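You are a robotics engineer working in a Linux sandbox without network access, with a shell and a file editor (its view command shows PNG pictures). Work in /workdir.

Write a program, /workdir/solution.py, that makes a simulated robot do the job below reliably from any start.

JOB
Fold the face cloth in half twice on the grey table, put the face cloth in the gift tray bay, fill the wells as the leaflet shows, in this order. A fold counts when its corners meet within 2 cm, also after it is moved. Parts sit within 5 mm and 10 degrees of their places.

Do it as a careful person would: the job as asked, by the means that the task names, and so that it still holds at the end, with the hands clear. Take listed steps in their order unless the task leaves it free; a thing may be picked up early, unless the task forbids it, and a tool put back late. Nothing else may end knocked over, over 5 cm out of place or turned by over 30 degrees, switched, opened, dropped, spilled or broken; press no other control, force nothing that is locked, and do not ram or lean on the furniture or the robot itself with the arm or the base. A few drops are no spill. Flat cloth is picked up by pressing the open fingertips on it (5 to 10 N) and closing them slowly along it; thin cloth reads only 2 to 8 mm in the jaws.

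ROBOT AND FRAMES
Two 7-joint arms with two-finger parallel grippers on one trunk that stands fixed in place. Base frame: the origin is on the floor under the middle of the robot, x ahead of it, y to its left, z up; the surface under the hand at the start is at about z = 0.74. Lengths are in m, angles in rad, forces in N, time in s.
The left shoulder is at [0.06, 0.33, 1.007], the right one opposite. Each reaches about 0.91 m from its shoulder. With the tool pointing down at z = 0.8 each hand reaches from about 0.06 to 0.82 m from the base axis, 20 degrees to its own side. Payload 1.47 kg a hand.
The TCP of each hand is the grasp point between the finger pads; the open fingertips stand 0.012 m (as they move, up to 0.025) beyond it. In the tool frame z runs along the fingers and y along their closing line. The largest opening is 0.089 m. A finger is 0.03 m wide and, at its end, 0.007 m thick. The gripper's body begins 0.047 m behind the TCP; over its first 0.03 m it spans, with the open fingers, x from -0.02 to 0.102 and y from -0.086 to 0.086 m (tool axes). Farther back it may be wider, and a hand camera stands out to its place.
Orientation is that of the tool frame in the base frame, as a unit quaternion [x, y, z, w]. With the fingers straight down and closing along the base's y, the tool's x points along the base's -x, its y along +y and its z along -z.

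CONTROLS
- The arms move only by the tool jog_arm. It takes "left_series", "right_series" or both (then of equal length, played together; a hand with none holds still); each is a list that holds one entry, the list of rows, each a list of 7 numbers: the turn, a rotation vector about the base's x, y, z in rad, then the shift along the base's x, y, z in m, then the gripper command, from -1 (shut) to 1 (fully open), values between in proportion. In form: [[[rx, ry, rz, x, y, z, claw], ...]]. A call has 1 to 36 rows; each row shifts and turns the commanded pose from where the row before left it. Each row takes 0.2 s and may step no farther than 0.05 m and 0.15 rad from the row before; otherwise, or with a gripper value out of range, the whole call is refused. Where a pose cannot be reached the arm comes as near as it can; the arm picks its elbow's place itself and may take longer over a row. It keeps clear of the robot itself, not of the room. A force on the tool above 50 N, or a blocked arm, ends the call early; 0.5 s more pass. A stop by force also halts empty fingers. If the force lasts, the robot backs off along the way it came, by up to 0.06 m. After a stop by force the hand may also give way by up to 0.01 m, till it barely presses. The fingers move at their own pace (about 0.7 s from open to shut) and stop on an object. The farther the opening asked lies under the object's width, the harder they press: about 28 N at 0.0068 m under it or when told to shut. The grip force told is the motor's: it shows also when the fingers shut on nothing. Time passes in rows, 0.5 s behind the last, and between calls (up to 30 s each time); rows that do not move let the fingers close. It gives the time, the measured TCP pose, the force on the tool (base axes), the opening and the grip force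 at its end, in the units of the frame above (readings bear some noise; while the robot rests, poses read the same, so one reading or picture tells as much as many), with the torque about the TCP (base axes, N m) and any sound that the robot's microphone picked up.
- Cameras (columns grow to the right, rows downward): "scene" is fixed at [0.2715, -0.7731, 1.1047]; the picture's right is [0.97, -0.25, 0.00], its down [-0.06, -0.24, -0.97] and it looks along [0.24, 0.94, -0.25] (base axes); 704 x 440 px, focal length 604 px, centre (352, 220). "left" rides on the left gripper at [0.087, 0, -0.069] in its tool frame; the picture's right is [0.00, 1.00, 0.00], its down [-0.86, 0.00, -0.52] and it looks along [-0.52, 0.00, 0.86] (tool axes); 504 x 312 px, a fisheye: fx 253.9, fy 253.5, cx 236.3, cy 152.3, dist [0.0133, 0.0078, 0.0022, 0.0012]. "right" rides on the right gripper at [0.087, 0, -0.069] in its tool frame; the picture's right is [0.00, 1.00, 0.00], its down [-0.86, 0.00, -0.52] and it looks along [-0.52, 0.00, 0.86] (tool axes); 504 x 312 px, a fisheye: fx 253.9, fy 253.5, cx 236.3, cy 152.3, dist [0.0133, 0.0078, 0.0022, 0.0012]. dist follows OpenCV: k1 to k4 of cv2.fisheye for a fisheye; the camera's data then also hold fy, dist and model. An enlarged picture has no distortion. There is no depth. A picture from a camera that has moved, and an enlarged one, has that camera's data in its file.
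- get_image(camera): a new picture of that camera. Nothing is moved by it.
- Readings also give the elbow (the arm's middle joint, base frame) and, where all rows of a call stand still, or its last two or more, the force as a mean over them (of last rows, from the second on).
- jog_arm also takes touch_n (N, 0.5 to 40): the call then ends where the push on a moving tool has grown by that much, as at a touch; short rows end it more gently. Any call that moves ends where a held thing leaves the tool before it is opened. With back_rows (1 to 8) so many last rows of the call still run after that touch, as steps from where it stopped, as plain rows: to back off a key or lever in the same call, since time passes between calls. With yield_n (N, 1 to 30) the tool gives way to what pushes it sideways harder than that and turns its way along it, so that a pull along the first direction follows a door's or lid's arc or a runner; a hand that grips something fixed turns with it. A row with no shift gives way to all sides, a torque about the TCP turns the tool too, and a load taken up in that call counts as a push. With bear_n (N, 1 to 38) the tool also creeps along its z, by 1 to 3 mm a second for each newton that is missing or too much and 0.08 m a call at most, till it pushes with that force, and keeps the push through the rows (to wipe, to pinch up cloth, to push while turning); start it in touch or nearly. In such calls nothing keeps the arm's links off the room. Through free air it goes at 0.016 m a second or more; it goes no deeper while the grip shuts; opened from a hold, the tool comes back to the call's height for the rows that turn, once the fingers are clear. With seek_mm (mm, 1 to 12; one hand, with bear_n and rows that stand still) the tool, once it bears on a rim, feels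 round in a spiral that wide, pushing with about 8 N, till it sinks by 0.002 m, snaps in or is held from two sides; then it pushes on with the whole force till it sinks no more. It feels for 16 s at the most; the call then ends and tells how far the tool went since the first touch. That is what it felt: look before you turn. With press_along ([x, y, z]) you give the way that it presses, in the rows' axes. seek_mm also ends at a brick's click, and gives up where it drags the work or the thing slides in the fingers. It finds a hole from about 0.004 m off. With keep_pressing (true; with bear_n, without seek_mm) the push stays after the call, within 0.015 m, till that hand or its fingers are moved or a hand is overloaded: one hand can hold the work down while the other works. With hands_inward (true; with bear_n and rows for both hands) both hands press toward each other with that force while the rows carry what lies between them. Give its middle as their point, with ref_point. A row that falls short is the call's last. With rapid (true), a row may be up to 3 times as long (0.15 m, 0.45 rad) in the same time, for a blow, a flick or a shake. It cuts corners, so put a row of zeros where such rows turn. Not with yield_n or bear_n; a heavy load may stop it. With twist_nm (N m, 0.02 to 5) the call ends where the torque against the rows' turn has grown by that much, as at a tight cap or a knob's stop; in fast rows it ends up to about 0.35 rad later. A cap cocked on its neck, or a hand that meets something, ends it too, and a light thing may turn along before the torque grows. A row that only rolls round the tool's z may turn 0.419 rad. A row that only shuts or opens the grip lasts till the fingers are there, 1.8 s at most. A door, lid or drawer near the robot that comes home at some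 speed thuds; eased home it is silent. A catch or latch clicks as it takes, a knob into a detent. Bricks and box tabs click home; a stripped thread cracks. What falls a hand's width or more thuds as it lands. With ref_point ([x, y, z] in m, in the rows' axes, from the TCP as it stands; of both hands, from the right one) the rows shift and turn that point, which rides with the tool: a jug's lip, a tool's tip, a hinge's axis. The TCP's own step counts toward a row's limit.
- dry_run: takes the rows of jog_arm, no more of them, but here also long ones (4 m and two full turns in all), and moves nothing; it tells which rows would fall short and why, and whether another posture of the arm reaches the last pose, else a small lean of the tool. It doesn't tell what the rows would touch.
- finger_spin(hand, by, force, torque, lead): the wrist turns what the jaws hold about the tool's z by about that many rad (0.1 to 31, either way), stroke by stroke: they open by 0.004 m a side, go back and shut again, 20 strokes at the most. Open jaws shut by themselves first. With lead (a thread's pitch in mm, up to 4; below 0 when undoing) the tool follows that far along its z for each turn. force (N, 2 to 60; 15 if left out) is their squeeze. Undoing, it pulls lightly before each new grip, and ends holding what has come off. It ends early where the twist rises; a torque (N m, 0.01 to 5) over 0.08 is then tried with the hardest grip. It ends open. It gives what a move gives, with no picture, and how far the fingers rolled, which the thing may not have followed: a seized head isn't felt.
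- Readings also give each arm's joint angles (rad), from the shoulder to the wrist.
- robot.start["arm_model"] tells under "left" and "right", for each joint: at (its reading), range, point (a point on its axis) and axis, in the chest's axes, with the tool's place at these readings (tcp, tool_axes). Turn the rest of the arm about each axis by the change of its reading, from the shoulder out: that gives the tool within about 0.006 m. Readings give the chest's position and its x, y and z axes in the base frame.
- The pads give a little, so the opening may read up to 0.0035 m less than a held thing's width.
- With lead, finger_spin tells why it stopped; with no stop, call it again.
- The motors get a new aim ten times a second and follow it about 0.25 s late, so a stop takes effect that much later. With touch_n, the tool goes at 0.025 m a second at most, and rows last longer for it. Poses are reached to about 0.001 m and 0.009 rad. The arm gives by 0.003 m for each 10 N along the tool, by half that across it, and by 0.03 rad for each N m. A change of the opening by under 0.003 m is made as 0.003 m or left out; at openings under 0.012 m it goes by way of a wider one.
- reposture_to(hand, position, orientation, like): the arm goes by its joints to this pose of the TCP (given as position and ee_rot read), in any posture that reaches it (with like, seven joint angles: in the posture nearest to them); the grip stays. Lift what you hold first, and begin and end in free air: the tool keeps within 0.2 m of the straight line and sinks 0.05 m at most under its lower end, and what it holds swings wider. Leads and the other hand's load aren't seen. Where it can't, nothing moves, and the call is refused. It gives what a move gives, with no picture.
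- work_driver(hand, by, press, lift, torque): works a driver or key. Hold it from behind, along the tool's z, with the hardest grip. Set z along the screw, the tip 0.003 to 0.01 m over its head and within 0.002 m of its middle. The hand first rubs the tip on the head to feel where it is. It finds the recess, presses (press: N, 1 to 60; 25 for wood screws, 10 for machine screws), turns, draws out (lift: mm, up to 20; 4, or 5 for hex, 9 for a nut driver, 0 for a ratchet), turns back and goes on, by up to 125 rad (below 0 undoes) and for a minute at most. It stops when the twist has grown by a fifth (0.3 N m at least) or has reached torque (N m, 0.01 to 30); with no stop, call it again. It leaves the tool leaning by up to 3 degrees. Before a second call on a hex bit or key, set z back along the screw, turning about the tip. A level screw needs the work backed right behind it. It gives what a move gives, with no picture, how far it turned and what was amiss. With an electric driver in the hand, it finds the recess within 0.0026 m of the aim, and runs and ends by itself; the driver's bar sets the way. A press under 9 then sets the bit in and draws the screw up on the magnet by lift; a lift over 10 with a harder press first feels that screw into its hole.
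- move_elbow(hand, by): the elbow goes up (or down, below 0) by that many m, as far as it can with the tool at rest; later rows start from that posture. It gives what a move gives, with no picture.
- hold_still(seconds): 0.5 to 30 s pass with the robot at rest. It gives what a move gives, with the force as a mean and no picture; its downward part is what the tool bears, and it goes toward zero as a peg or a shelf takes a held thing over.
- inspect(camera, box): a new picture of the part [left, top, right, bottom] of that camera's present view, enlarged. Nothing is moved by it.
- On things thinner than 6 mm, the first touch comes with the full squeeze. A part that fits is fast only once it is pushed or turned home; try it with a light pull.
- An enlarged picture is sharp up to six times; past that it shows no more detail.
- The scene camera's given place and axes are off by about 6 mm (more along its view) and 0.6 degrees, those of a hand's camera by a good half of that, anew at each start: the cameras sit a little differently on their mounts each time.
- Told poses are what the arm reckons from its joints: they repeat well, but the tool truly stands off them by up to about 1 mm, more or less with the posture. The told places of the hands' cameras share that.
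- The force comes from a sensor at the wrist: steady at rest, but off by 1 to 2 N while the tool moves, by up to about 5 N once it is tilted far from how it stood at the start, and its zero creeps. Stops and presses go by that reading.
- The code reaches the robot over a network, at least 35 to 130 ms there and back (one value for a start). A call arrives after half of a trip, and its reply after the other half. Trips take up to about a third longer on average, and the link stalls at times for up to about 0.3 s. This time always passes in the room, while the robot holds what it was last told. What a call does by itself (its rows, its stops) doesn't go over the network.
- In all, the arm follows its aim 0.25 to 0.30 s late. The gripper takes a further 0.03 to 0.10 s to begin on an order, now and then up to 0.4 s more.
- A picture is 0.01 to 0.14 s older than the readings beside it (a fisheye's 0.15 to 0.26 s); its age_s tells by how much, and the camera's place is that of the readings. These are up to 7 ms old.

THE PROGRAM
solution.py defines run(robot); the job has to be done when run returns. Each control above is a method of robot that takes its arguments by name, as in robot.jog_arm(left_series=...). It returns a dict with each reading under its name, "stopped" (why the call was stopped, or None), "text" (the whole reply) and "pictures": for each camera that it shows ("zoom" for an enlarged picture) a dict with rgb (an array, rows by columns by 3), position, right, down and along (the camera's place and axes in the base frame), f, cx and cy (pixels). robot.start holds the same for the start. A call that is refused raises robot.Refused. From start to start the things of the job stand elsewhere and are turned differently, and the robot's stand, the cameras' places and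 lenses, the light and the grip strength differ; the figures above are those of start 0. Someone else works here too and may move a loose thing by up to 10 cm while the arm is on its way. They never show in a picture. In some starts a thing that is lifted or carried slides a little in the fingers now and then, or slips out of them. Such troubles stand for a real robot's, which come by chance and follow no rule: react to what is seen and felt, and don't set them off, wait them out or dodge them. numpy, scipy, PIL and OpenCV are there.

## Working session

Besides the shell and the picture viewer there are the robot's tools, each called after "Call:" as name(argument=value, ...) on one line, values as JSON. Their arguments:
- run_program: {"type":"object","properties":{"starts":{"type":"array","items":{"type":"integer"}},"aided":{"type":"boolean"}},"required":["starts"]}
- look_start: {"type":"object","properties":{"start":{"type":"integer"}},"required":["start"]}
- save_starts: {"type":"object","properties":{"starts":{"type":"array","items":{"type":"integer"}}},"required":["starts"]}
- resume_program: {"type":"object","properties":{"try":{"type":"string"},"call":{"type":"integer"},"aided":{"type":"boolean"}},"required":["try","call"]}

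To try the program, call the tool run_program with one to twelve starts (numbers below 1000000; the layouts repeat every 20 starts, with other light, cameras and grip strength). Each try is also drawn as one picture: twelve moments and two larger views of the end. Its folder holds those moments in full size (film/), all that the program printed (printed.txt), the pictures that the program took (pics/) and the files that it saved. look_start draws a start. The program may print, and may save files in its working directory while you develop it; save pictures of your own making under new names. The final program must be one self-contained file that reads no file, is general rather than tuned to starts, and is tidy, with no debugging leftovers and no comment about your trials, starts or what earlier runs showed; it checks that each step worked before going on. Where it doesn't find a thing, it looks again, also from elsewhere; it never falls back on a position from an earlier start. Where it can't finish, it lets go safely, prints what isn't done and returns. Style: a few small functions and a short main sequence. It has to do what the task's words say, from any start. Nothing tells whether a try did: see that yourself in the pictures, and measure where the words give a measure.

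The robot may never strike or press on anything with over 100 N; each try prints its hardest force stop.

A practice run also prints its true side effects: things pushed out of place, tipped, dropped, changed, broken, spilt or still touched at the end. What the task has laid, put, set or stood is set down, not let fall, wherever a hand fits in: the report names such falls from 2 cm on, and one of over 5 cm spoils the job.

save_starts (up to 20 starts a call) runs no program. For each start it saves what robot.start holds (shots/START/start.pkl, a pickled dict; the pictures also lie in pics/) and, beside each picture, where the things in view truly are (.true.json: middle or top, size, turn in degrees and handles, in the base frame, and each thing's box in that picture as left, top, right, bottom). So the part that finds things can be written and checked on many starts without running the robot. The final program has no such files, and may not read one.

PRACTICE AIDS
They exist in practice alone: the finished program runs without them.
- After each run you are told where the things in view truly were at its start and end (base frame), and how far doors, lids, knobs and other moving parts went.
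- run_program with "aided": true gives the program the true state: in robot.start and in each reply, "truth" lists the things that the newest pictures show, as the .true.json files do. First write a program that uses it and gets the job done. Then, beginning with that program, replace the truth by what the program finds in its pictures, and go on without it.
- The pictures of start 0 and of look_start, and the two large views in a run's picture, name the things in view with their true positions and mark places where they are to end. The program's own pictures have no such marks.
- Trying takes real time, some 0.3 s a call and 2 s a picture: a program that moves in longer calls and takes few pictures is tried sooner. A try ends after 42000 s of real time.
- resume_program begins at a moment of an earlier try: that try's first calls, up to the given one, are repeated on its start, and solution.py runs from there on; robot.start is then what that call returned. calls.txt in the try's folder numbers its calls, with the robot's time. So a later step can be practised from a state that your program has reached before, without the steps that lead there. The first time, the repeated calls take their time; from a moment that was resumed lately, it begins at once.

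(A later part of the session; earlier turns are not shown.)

View /workdir/v/a.png

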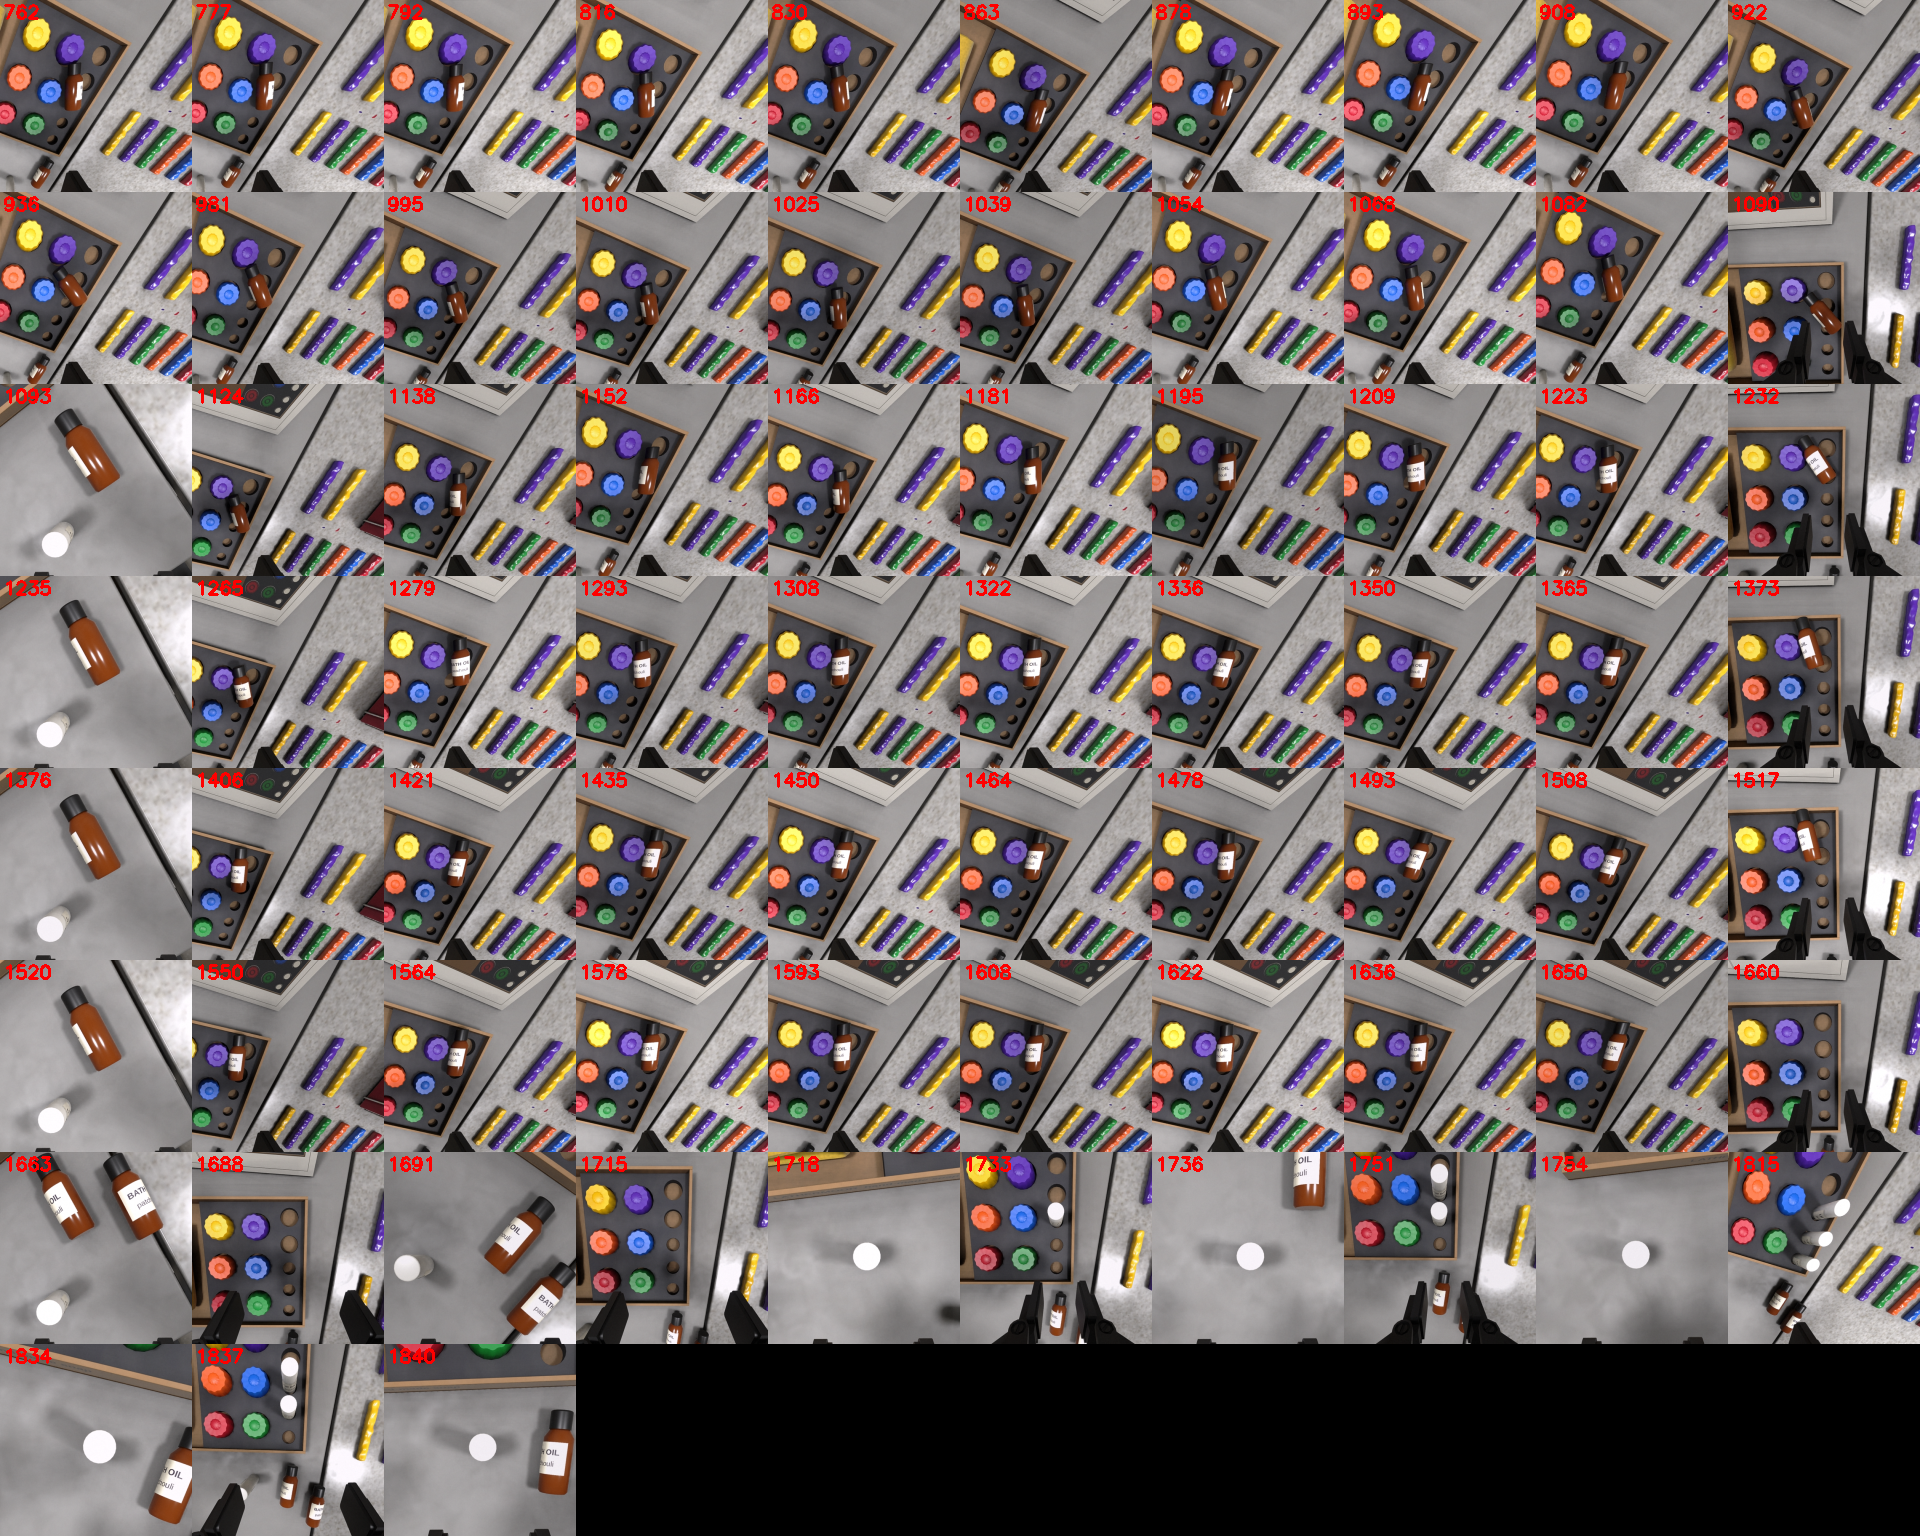

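```bash
cd /workdir && ls runs/*/texts.txt 2>/dev/null | wc -l; ls runs/*/texts.txt | tail -3; f=$(ls runs/*/texts.txt | tail -1); grep -h "touch_n" $f | head -4 | cut -c1-700; echo; grep -h "LOST" runs/*/log.txt | tail -8 | cut -c1-200
```

```text
151
runs/024_start158/texts.txt
runs/024_start6/texts.txt
runs/024_start9/texts.txt
32 jog_arm real 4.1 {'right_series': 2, 'touch_n': 4} time: 45.4 | left_position: [0.3598, 0.4604, 1.0494] | left_ft_force: [-0.1, 0.0, 0.2] | left_width: 0.0888 | left_gripper_force: 0.0 | right_position: [0.4185, 0.132, 0.7882] | right_ft_force: [-0.2, 0.4, 0.2] | right_width: 0.0392 | right_gripper_force: 0.1
38 jog_arm real 3.3 {'right_series': 1, 'touch_n': 3} time: 58.9 | left_position: [0.3598, 0.4604, 1.0494] | left_ft_force: [-0.1, 0.0, 0.2] | left_width: 0.0888 | left_gripper_force: 0.1 | right_position: [0.4793, -0.0196, 0.7887] | right_ft_force: [0.1, 0.5, 0.8] | right_width: 0.0248 | right_gripper_force: 27.9 | stopped in row 1 (right hand): the force on the tool changed by as much as was asked; the commanded pose now lies on the row's line, as far along as the tool got
44 jog_arm real 4.9 {'right_series': 2, 'touch_n': 4} time: 67.0 | left_position: [0.3597, 0.4601, 1.0494] | left_ft_force: [-0.1, -0.2, 0.1] | left_width: 0.0888 | left_gripper_force: 0.0 | right_position: [0.3506, -0.1167, 0.7887] | right_ft_force: [-0.1, 0.4, 0.2] | right_width: 0.0385 | right_gripper_force: 0.2
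50 jog_arm real 3.7 {'right_series': 1, 'touch_n': 3} time: 79.6 | left_position: [0.3597, 0.46, 1.0494] | left_ft_force: [-0.2, -0.2, 0.0] | left_width: 0.0888 | left_gripper_force: 0.1 | right_position: [0.4188, 0.0404, 0.7889] | right_ft_force: [-0.2, -0.1, 0.9] | right_width: 0.0248 | right_gripper_force: 27.7 | stopped in row 1 (right hand): the force on the tool changed by as much as was asked; the commanded pose now lies on the row's line, as far along as the tool got

LOST 556 h68 after 5.0 of 18 rows at [-227 -448   44] w0.0 stopped in row 22 (right hand): the held thing left the tool; the comm
LOST 108 h68 after 2.8 of 18 rows at [-158 -342   34] w0.0 stopped in row 11 (right hand): the held thing left the tool; the comm
LOST 356 h25 after 0.8 of 12 rows at [-140 -348   43] w0.0 stopped in row 2 (right hand): the held thing left the tool; the comma
LOST 386 h64 after 1.3 of 9 rows at [-264 -182   51] w0.0 stopped in row 5 (right hand): the held thing left the tool; the comma
```

```bash
cd /workdir; ls; wc -l src/*.py; nproc; free -g
```

```text
__pycache__
build.sh
calib013.pkl
dev.py
final_048.py
j048.py
judge.py
lg.sh
lib.py
m3.py
mont.py
old_carry.txt
pics
plain.py
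pp.py
prog.py
runs
see.py
shots
snaps.py
solution.py
src
src_021
src_022
src_023
src_024
src_026
src_028
src_030
src_031
src_032
src_036
start0
sub.py
t1.py
t10.py
t11.py
t12.py
t13.py
t14.py
t15.py
t16.py
t17.py
t18.py
t19.py
t2.py
t20.py
t21.py
t22.py
t3.py
t4.py
t5.py
t6.py
t7.py
t71.py
t72.py
t73.py
t8.py
t8h.py
t9.py
tops.py
tsee.py
v
views.py
viz.py
  156 src/a_head.py
  116 src/b_arms.py
  128 src/c_see.py
  194 src/d_scene.py
  246 src/e_parts.py
  290 src/e_stray.py
  450 src/f_cloth.py
   59 src/z_main.py
 1639 total
2
               total        used        free      shared  buff/cache   available
Mem:               3           0           3           0           0           3
Swap:              0           0           0
```

```bash
cd /workdir; cat src/f_cloth.py
```

```text
# ---------------------------------------------------------------- seeing the cloth

SIDE = 0.275
Corner = namedtuple("Corner", "at inward index doubt")
Cloth = namedtuple("Cloth", "outline middle along length width folds ragged")


def cloth_outline(picture, near, within, z=TABLE + 0.004):
    """The outline of the largest yellow patch: anticlockwise, a point for each mm. None if there is no large one."""
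    xy = grid(near, within)
    red, green, blue = np.moveaxis(np.nan_to_num(colours(picture, xy, z)), 2, 0)
    yellow = (red - blue > 0.28 * (red + 10)) & (green - blue > 0.62 * (red - blue)) & (green - blue < 1.5 * (red - blue))
    mask = cv2.morphologyEx(yellow.astype(np.uint8), cv2.MORPH_CLOSE, np.ones((3, 3)))
    contour = max(cv2.findContours(mask, cv2.RETR_EXTERNAL, cv2.CHAIN_APPROX_NONE)[0], key=cv2.contourArea, default=None)
    if contour is None or cv2.contourArea(contour) < 3000:
        return None
    line = gaussian_filter1d(xy[contour[:, 0, 1], contour[:, 0, 0]], 1.5, axis=0, mode="wrap")
    line = line[::int(np.sign(cross(line, np.roll(line, -1, 0)).sum()))]
    length = np.cumsum(dist(line, np.roll(line, 1, 0)))
    return np.transpose([np.interp(np.arange(0, length[-1], MM), length, c, period=length[-1]) for c in line.T])


def straight(points):
    """Middle, direction and roughness of a run of points."""
    middle = points.mean(0)
    _, spread, axes = np.linalg.svd(points - middle, full_matrices=False)
    return middle, axes[0] * np.sign(axes[0] @ (points[-1] - points[0])), spread[1] / np.sqrt(len(points))


def find_corners(outline):
    """The corners of an outline. The cloth's own are sharp and square with straight sides: they leave little doubt."""
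    def opening(u, v):
        return np.degrees(np.arctan2(cross(u, v), (u * v).sum(-1))) % 360

    angles = opening(np.roll(outline, -18, 0) - outline, np.roll(outline, 18, 0) - outline)
    corners = []
    for index in np.flatnonzero((angles < 135) & (-angles == maximum_filter1d(-angles, 31, mode="wrap"))):
        (p, u, rough_u), (q, v, rough_v) = (straight(outline[(index + way * np.arange(6, 45)) % len(outline)]) for way in (1, -1))
        if 25 < opening(u, v) < 150:
            tip = p + u * cross(q - p, v) / cross(u, v)
            blunt = dist(outline, tip).min()
            doubt = abs(opening(u, v) - 90) / 15 + blunt / 0.004 + max(rough_u, rough_v) / MM
            corners.append(Corner(tip if blunt < 0.006 else outline[index], heading(u + v), index, doubt))
    return corners


def corner_near(outline, xy, within):
    corners = [c for c in find_corners(outline) if dist(c.at, xy) < within] if outline is not None else []
    return min(corners, key=lambda c: c.doubt, default=None)


def askew(right, left):
    """By how much each of two corners is turned from lying square to the line between them."""
    angle = heading(left.at - right.at)
    return {"right": wrap(right.inward - angle - 45), "left": wrap(left.inward - angle - 135)}


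def corner_pair(outline):
    """Two of the cloth's own corners with their whole edge lying open, the cloth to the left of it; or None."""
    corners = [c for c in find_corners(outline) if c.doubt < 2.6]
    pairs = []
    for a, b in permutations(corners, 2):
        length, angle = (b.index - a.index) % len(outline) * MM, heading(b.at - a.at)
        if 0.7 * SIDE < length < 1.15 * SIDE and dist(a.at, b.at) > 0.6 * SIDE and max(map(abs, askew(a, b).values())) < 55:
            pairs.append((a.doubt + b.doubt + abs(wrap(angle - 80)) / 45 + abs(length - SIDE) / 0.04, a, b))
    return min(pairs, key=lambda pair: pair[0])[1:] if pairs else None


def inner_edge(picture, outline):
    """How far inside its outline the cloth shows the dark edge of a layer."""
    xy = grid(outline.mean(0), 0.18)
    light = np.nan_to_num(colours(picture, xy, TABLE + 0.015))[..., :2].mean(2)
    dark = light < 0.94 * cv2.morphologyEx(light, cv2.MORPH_CLOSE, np.ones((9, 9))) - 1
    inside = cv2.fillPoly(np.zeros(dark.shape, np.uint8), [np.rint((outline - xy[0, 0]) / MM).astype(np.int32)[:, ::-1]], 1)
    return np.sort(cv2.distanceTransform(inside, cv2.DIST_L2, 3) * dark, axis=None)[-25] * MM


def as_cloth(picture, outline, along):
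    """The rectangle that the cloth fits, its length about `along` if it is square, and how often it is folded."""
    steps = np.roll(outline, -10, 0) - outline
    angle = np.degrees(np.angle(np.sum((steps[:, 0] + 1j * steps[:, 1]) ** 4))) / 4
    angle += 90 * np.round(wrap(along - angle) / 90)
    axes = toward(np.array([angle, angle + 90]))
    low, high = np.percentile(outline @ axes.T, [6, 94], axis=0)
    length, width = high - low
    if width > 1.5 * length:
        return as_cloth(picture, outline, (angle + 90) % 180)
    filled = cross(outline, np.roll(outline, -1, 0)).sum() / 2 / np.prod(np.ptp(outline @ axes.T, axis=0))
    fits = [filled > 0.85 and abs(length - SIDE / folds) < 0.022 and abs(width - SIDE / 2) < 0.018 for folds in (1, 2)]
    return Cloth(outline, (low + high) / 2 @ axes, angle, length, width, int(np.dot(fits, (1, 2))), inner_edge(picture, outline) > 0.028)


def look_at_cloth(scene, near, along):
    """The cloth as seen from straight above. It is looked for round `near`, then further afield."""
    scene.arms.asked["left"] = OPEN
    for spot in (near, (0.5, 0.4), (0.55, 0.1), (0.65, 0.3), (0.5, -0.1)):
        for _ in range(3):
            picture = scene.arms.look("left", at_height(spot, TABLE), outward("left", spot) / 2, 0.42, 0.28, 25, 5)
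            outline = cloth_outline(picture, spot, 0.27, TABLE + 0.01)
            if outline is None:
                break
            if abs(outline - spot).max() < 0.23:
                scene.note_cloth(outline)
                return as_cloth(picture, outline, along)
            spot = (outline.min(0) + outline.max(0)) / 2
    raise Trouble("the face cloth was not found")


# ---------------------------------------------------------------- folding the cloth

CORNER_INSET, CORNER_GAP, HELD_SIDE = 0.02, 0.04, 0.238
CORNER_LEAN = {"left": 0, "right": 30}
# Where a held corner is let go, from the one below it: how far back, how much more per degree that it lay askew, how far inward.
CORNER_GOAL = {"left": (0.024, 0.00025, 0.010), "right": (0.0275, -0.0006, 0.023)}
END_GRIP, END_GAP = -0.1135, 0.044  # from the strip's middle
END_GOAL = (0.0515, 0.0025)  # where the held end is let go: how far short of the one below it, and how far toward the far side
BRINK = 0.036  # how far from the table's edge the folded cloth's middle lies when its open side juts out


def pinch(arms, hand, xy, turn, gap, force=7, top=0.012):
    """Presses the open fingertips on the cloth and closes them along it. Tells whether cloth is in the jaws."""
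    arms.move({hand: [fingers_at(xy, top + 0.03, turn, gap), fingers_at(xy, top, turn, gap), Via()]})
    arms.move({hand: [fingers_at(xy, -0.01, turn, gap)]}, touch_n=5)
    arms.move({hand: [Via(), Via(opening=0.0), Via()]}, bear_n=force, press_along=[0, 0, -1])
    return has_cloth(arms, hand)


def has_cloth(arms, hand):
    return arms.width(hand) > 0.0012


def release(arms, hands, gap):
    arms.move({hand: [Via(opening=gap), Via(), Via(arms.pose(hand)[0] + 0.09 * UP)] for hand in hands})


def release_toward(arms, angle, sweep=0.0):
    """Opens the left pinch toward an angle, where the cloth ends. The rear finger stays: it would drag the cloth back."""
    stages = ((0, 0, 0.014), (0.007, 0, None), (0.014, 0, 0.029), (0.021, 0, 0.044), (0.021, 0, 0.056), (0.021, 0.005, None),
              (0.021 + sweep, 0.012, None), (0.021 + sweep, 0.08, None))
    tcp, _ = arms.pose("left")
    arms.move({"left": [Via(tcp + at_height(shift * toward(angle), rise), None, gap) for shift, rise, gap in stages]}, step=0.025)


def drag(scene, outline, about, shift, twist):
    """Slides the cloth by its leading part, so that the point `about` moves by `shift` and the rest trails flat."""
    arms, contour = scene.arms, outline.astype(np.float32)
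    spots = grid(outline.mean(0), 0.15)[::5, ::5].reshape(-1, 2)
    depth = np.array([cv2.pointPolygonTest(contour, tuple(spot), True) for spot in spots])
    start = spots[((spots - about) @ unit(shift) - 3 * np.maximum(0.035 - depth, 0)).argmax()]
    end = about + shift + dist(start, about) * toward(heading(start - about) + twist)
    end[0] = max(end[0], scene.edge + 0.04)
    facing = heading(end - start) % 180 - 90
    turn = reaching("left", start, 0, facing)
    arms.travel(left=fingers_at(start, 0.12, turn, 0.05))
    if pinch(arms, "left", start, turn, 0.05, top=0.04):
        arms.move({"left": [fingers_at(start + 0.1 * (end - start), 0.03, turn),
                            fingers_at(end, 0.025, reaching("left", end, 0, facing + twist))]}, step=0.035)
    release(arms, ["left"], 0.05)
    return outline.mean(0) + end - start


def shake_out(scene, outline, start):
    """Hangs the cloth from its likeliest corner and trails it over the table, which brings other corners to light."""
    arms, middle = scene.arms, outline.mean(0)
    tip = outline[dist(outline, middle).argmax()]
    corners = [c for c in find_corners(outline) if c.at[0] > scene.edge + 0.01 and off_tray(scene.tray, c.at) > 0.03]
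    corner = min(corners + [Corner(tip, heading(middle - tip), 0, 9)], key=lambda c: c.doubt)
    xy = corner.at + CORNER_INSET * toward(corner.inward)
    turn = reaching("left", xy, 0, corner.inward % 180 - 90)
    arms.travel(left=fingers_at(xy, 0.12, turn, CORNER_GAP))
    if pinch(arms, "left", xy, turn, CORNER_GAP, top=0.03):
        stations = (((-0.03, 0), 0.36), ((-0.02, 0.1), 0.27), ((0.01, 0.22), 0.13), ((0.04, 0.33), 0.015))
        way = [fingers_at(xy, 0.05, turn), fingers_at((xy + middle) / 2, 0.25, turn)]
        arms.move({"left": way + [fingers_at(start + shift, height, tool(-15)) for shift, height in stations]}, step=0.04)
    release(arms, ["left"], CORNER_GAP)
    return start + [0, 0.15]


def corner_turn(hand, xy, height, angle=90, lean=0):
    """How a hand stands at its end of an edge that runs at `angle`: it closes along its corner's diagonal."""
    return reaching(hand, xy, height, angle - (135 if hand == "left" else 45), max(lean, CORNER_LEAN[hand]))


def corner_hold(hand, xy, height, angle=90, lean=0, opening=None):
    return fingers_at(xy, height, corner_turn(hand, xy, height, angle, lean), opening)


def can_take(scene, right, left, askew=30):
    angle = heading(left.at - right.at)
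    return (abs(wrap(angle - 85)) < askew and off_tray(scene.tray, right.at) > 0.04 and
            all(corner.at[0] > scene.edge + 0.02 and
                facing_and_lean(corner_turn(hand, corner.at + CORNER_INSET * toward(corner.inward), 0, angle))[1] < 50
                for hand, corner in (("right", right), ("left", left))))


def spreading_pair(scene, outline, start):
    """Two places by which to spread the cloth out: the ends of a long straight stretch of its far side, corners if may be."""
    steps = np.roll(outline, -10, 0) - np.roll(outline, 10, 0)
    places = find_corners(outline) + [Corner(outline[i], heading(steps[i]) + 90, i, 4) for i in range(0, len(outline), 15)]

    def merit(pair):
        a, b = pair
        stretch = np.roll(outline, -a.index, 0)[:(b.index - a.index) % len(outline) + 1]
        bulge = abs(cross(stretch - a.at, unit(b.at - a.at))).max()
        return dist(a.at, b.at) - 4 * bulge - 0.015 * (min(a.doubt, 4) + min(b.doubt, 4)) + 0.3 * (a.at[0] + b.at[0])

    pairs = [(a, b) for a, b in permutations(places, 2) if dist(a.at, b.at) > 0.15 and start[1] - 0.045 < a.at[1] < b.at[1]]
    return next((pair for pair in sorted(pairs, key=merit, reverse=True) if can_take(scene, *pair, 55)), None)


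def take_corners(arms, right, left):
    """Pinches up a corner with each hand, after a close look at it. Tells whether both are held."""
    corners, angle = {"right": right, "left": left}, heading(left.at - right.at)
    arms.travel(**{hand: corner_hold(hand, c.at, 0.14, angle, opening=CORNER_GAP) for hand, c in corners.items()})
    arms.move({hand: [corner_hold(hand, c.at + CORNER_INSET * toward(c.inward), 0.055, angle, opening=CORNER_GAP), Via()]
               for hand, c in corners.items()})
    for hand, corner in corners.items():
        picture = arms.picture(hand, at_height(corner.at, TABLE), 0.08)
        corner = corner_near(cloth_outline(picture, corner.at, 0.1), corner.at, 0.02) or corner
        xy = corner.at + CORNER_INSET * toward(corner.inward)
        if not pinch(arms, hand, xy, corner_turn(hand, xy, 0, angle), CORNER_GAP):
            return False
    return True


def abreast(start, span, *stations, lean=0):
    """The ways of both hands, `span` apart, through stations given as (distance ahead of `start`, height)."""
    return {hand: [corner_hold(hand, start + [x, span * (hand == "left")], height, lean=lean) for x, height in stations]
            for hand in SHOULDER}


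def both_hold(arms):
    return all(has_cloth(arms, hand) for hand in SHOULDER)


def hang(arms, start, span):
    """Lifts the cloth with the hands `span` apart, then pulls it taut. Gives their distance."""
    rise = abreast(start, span, (0, 0.15), (0.03, 0.29))
    if arms.move({hand: [Via(arms.pose(hand)[0] + 0.03 * UP)] + way for hand, way in rise.items()}, step=0.04) or not both_hold(arms):
        return span
    before = arms.pose("left")[0]
    arms.move({"left": [Via(before + [0, 0.33 - span, 0])]}, touch_n=2)
    return span + arms.pose("left")[0][1] - before[1] - 0.005


def run_up(start):
    """How far ahead of `start` the hanging cloth is set down: trailing it from there unrolls its lower edge."""
    return np.clip(0.84 - dist(start, SHOULDER["right"][:2]), 0, 0.11)


def lay_flat(arms, start, span):
    """Trails the hanging cloth over the table toward the robot and lets go: its far side comes to lie open."""
    far = run_up(start)
    arms.move(abreast(start, span, (far + 0.03, 0.32), (far + 0.02, 0.24), (far - 0.06, 0.18), (-0.105, 0.14 - far), (-0.11, 0.02)), step=0.03)
    release(arms, SHOULDER, CORNER_GAP)


def first_fold(arms, start, span, skews):
    """Lays the hanging cloth's lower half on the table and the held corners on its corners. Tells whether those showed."""
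    far = run_up(start)
    arms.move(abreast(start, span, (far + 0.03, 0.3), (far + 0.04, 0.25), (-0.04, 0.21), (-0.11, 0.15), (-0.185, 0.085)), step=0.03)
    arms.move(abreast(start, span, (-0.14, 0.095), (-0.11, 0.09), (-0.11, 0.09), lean=15), step=0.03)
    lower = {}
    for hand in SHOULDER:
        xy = start + [0.015, span + 0.014 if hand == "left" else -0.014]
        corner = corner_near(cloth_outline(arms.picture(hand, at_height(xy, TABLE), 0.1), xy, 0.1), xy, 0.05)
        if corner is None or corner.at[0] < start[0] - 0.018 or not both_hold(arms):
            return False
        lower[hand] = corner.at
    if abs(dist(*lower.values()) - SIDE) > 0.025:
        return False
    angle = heading(lower["left"] - lower["right"])
    ahead, inward = toward(angle - 90), {"right": toward(angle), "left": -toward(angle)}
    goal = {hand: lower[hand] - (back + max(rate * skews[hand], 0)) * ahead + inset * inward[hand]
            for hand, (back, rate, inset) in CORNER_GOAL.items()}
    excess = max(dist(*goal.values()) - span - 0.006, 0)
    arms.move({hand: [corner_hold(hand, goal[hand] + excess / 2 * inward[hand] - back * ahead, height, angle)
                      for back, height in ((0.025, 0.06), (0.005, 0.03), (0, 0.012))] for hand in goal}, step=0.025)
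    release(arms, SHOULDER, 0.018)
    return True


def open_and_fold(scene, cloth, start, tries):
    """One step toward the first fold: drags the cloth within reach, shakes or spreads it out, or folds it. Gives its new place."""
    arms, corners = scene.arms, corner_pair(cloth.outline)
    ready = corners and can_take(scene, *corners)
    twist = corners and wrap(80 - heading(corners[1].at - corners[0].at))
    goal, right_end = start + [-0.01, -0.015], cloth.outline[cloth.outline[:, 1].argmin()]
    if corners and not ready and abs(twist) < 45 and tries % 3 < 2:
        return drag(scene, cloth.outline, corners[0].at, goal - corners[0].at, twist)
    pair = corners if ready else spreading_pair(scene, cloth.outline, start)
    if pair is None and right_end[1] > goal[1] + 0.04 and tries % 3 < 2:
        return drag(scene, cloth.outline, right_end, goal - right_end, 0)
    if pair is None or (not ready and tries % 6 == 5):
        return shake_out(scene, cloth.outline, start)
    if take_corners(arms, *pair):
        span = hang(arms, start, min(0.75 * SIDE, dist(pair[0].at, pair[1].at) - 0.01))
        if not (ready and abs(span - HELD_SIDE) < 0.018 and both_hold(arms) and first_fold(arms, start, span, askew(*pair))):
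            lay_flat(arms, start, span)
    else:
        release(arms, SHOULDER, CORNER_GAP)
    arms.travel(right=REST["right"])
    return start + [-0.02, 0.12]


def left_end(arms, strip):
    """How far from the strip's first middle its left end lies now, next to the far corner. A pinch draws it in."""
    axes, expected = toward(np.array([strip.along - 90, strip.along])), strip.length / 2 - 0.017
    corner = strip.middle + [0.04, expected - 0.01] @ axes
    outline = cloth_outline(arms.picture("left", at_height(corner, TABLE), 0.075), corner, 0.06, TABLE + 0.011)
    across, along = axes @ (outline - strip.middle).T if outline is not None else np.zeros((2, 0))
    end = along[(abs(across - 0.042) < 0.017) & (abs(along - expected) < 0.025)]
    return np.median(end) if len(end) > 20 else expected


def turn_over(arms, strip, turn):
    """Carries the pinched right end of the strip over its middle, sights the left end, and lets go on top of that."""
    def arc(end, shares):
        way = (end - END_GRIP) * toward(strip.along) + END_GOAL[1] * toward(strip.along - 90)
        return {"left": [fingers_at(strip.middle + END_GRIP * toward(strip.along) + way * (2 * s + 1 - np.cos(np.pi * s)) / 4,
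                                    0.008 + 0.08 * np.sin(np.pi * s) + 0.02 * s, turn) for s in shares]}

    arms.move(arc(0.071, np.arange(1, 9) / 10), step=0.035)
    shallow = np.clip(0.0105 - arms.width("left"), 0, 0.003)
    arms.move(arc(left_end(arms, strip) - END_GOAL[0] - shallow, (0.9, 1)), step=0.035)
    release_toward(arms, strip.along, 0.035)


def second_fold(arms, strip):
    """Pinches both layers in the middle of the strip's right end, and turns that over onto the left end."""
    start, turn = strip.middle + END_GRIP * toward(strip.along), reaching("left", strip.middle, 0.08, strip.along - 90)
    arms.travel(left=fingers_at(start, 0.1, turn, END_GAP))
    for force in (7, 9, 10):
        if pinch(arms, "left", start, turn, END_GAP + (force - 7) * 2 * MM, force) and arms.width("left") > 0.0076:
            return turn_over(arms, strip, turn)
        release_toward(arms, strip.along + 180)


def smooth(arms, square):
    """Brushes over the folded cloth toward its open side, which turns over an end that lies folded back."""
    ahead, turn = toward(square.along), reaching("left", square.middle, 0, square.along - 90)
    stations = ((-0.035, 0.1), (-0.035, 0.045), (-0.015, 0.029), (0.07, 0.027), (0.08, 0.09))
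    way = [fingers_at(square.middle + shift * ahead, height, turn, 0.014) for shift, height in stations]
    arms.travel(left=way[0])
    arms.move({"left": way[1:]}, step=0.025)


def slide(arms, square, goal, facing, twist):
    """Slides the folded cloth under the open fingertips till its middle is at `goal`, and turns it by `twist`."""
    turn, there = reaching("left", square.middle, 0, facing), reaching("left", goal, 0, facing + twist)
    arms.travel(left=fingers_at(square.middle, 0.12, turn, OPEN))
    arms.move({"left": [fingers_at(square.middle, 0.04, turn, OPEN), Via()]})
    arms.move({"left": [fingers_at(square.middle, -0.005, turn, OPEN)]}, touch_n=3)
    height = arms.pose("left")[0][2] - fingers_at(square.middle, 0, turn, OPEN).tcp[2]
    arms.move({"left": [fingers_at(goal, height, there, OPEN), Via()]}, step=0.025, swing=0.12, bear_n=3, press_along=[0, 0, -1])
    arms.move({"left": [Via(arms.pose("left")[0] + 0.07 * UP)]})


def lower_finger_at(xy, height, turn, opening=0.0):
    """The Via that puts the tip of a rolled hand's lower finger over xy, at a height above the table."""
    gap = max(opening, 0.01)
    return Via(at_height(xy, TABLE + height) + turn @ [0, gap / 2, -tip_length(gap)], turn, opening)


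def take_open_side(scene, square):
    """Clamps all layers where the cloth's open side juts out over the table's edge. Tells whether they are held."""
    arms, turn = scene.arms, tool(90, 0, 60)
    xy = np.array([scene.edge - 0.006, (square.middle + toward(square.along) * square.length / 2)[1]])
    arms.travel(left=fingers_at(xy - [0.02, 0], 0.14, tool(90), 0.075))
    way = [lower_finger_at(xy - [back, 0], height, turn, 0.075) for back, height in ((0.05, 0.04), (0.05, -0.03), (0, -0.03), (0, -0.006))]
    if not arms.move({"left": way}, step=0.03) and arms.arrived("left", way[-1]):
        arms.move({"left": [lower_finger_at(xy, -0.003, turn, gap) for gap in (0.06, 0.045, 0.03, 0.015, 0, 0, 0)]})
        if arms.width("left") > 0.009:
            return True
    arms.move({"left": [way[-1], *way[1::-1], fingers_at(xy, 0.14, tool(90), 0.075)]}, step=0.03)
    return False


def lay_in_bay(scene):
    """Lifts the clamped cloth off the table and lays it in the bay, its fold first."""
    arms, here = scene.arms, scene.arms.pose("left")[0][:2]

    def over_bay(along, height, roll):
        xy = on_tray(scene.tray, np.add(BAY_MIDDLE, (0, along)))
        return within_reach("left", lower_finger_at(xy, height, tool(scene.tray[2], 0, roll)), at_height(xy, TABLE + height))

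    way = [lower_finger_at(here + [ahead, 0], height, tool(90, 0, roll))
           for ahead, height, roll in ((0.025, 0.04, 50), (0.055, 0.095, 35), (0.1, 0.15, 20))]
    way += [over_bay(*station) for station in ((0.22, 0.15, 20), (-0.055, 0.145, 25), (-0.055, 0.145, 25))]
    if not arms.move({"left": way}, step=0.03) and has_cloth(arms, "left"):
        stations = ((-0.055, 0.115, 28), (-0.03, 0.095, 37), (0.005, 0.065, 46), (0.031, 0.04, 50), (0.036, 0.028, 50))
        arms.move({"left": [over_bay(*station) for station in stations] + [Via()]}, step=0.025)
    tcp, turn = arms.pose("left")
    free = tcp + 0.013 * turn[:, 1]
    arms.move({"left": [Via(free, None, 0.036), Via(), Via(free - 0.05 * turn[:, 2]), Via(free - 0.06 * turn[:, 2] + 0.06 * UP)]}, step=0.02)


def make_room(scene, start):
    """Accounts for all parts, drawing the cloth aside if one may be under it, and clears them off the folding place."""
    cloth = look_at_cloth(scene, start + [0.06, 0.04], 90)
    if scene.missing():
        scene.arms.travel(left=REST["left"])
        scene.note_parts(scene.overview() + scene.all_round(scene.tray[:2] + [-0.18, 0.28]))
    if scene.missing():
        scene.arms.travel(right=REST["right"])
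        scene.lost = cloth.middle
        cloth = look_at_cloth(scene, drag(scene, cloth.outline, cloth.middle, np.array([-0.14, 0.1]), 20), 90)
    scene.arms.travel(left=REST["left"])
    if scene.missing():
        attempt(scene.arms, tidy_up, scene)
    for _ in range(4):
        if not attempt(scene.arms, clear_away, scene, lambda xy, shape: start[1] - (0.06 if shape is SOAP else 0.12) - xy[..., 1]):
            attempt(scene.arms, tidy_up, scene)
    scene.arms.travel(right=REST["right"]._replace(opening=OPEN))
    return cloth.middle


def cloth_into_bay(scene):
    """Looks at the cloth and takes the step that is due, till it lies folded twice in the middle of the bay."""
    arms = scene.arms
    start = np.array([scene.edge + 0.145, scene.tray[1] + 0.355])
    near, along, smoothed, tries = make_room(scene, start), 90, False, 0
    for _ in range(24):
        cloth = look_at_cloth(scene, near, along)
        near, along, bay = cloth.middle, cloth.along, on_tray(scene.tray, BAY_MIDDLE)
        brink = np.array([scene.edge + BRINK, min(0.58, start[1] + 0.39)])
        if cloth.folds == 2 and cloth.ragged and not smoothed:
            smooth(arms, cloth)
        elif cloth.folds == 0 or cloth.ragged:
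            near, along, tries = open_and_fold(scene, cloth, start, tries), 90, tries + 1
        elif cloth.folds == 1:
            second_fold(arms, cloth)
        elif dist(near, bay) < 0.014:
            arms.travel(left=REST["left"])
            return True
        elif dist(near, bay) < 0.06:
            slide(arms, cloth, bay, (along + 45) % 90 - 45, (scene.tray[2] - along + 45) % 90 - 45)
        elif abs(near[0] - brink[0]) > 0.005 or abs(near[1] - brink[1]) > 0.03 or abs(wrap(along - 180)) > 8:
            slide(arms, cloth, brink, along % 360 - 180, 180 - along % 360)
            near, along = brink, 180
        else:
            scene.note_tray()
            arms.travel(right=REST["right"])
            if take_open_side(scene, cloth):
                lay_in_bay(scene)
                near, along = on_tray(scene.tray, BAY_MIDDLE), scene.tray[2] + 90
        smoothed = cloth.ragged
    raise Trouble("the face cloth would not fold")
```

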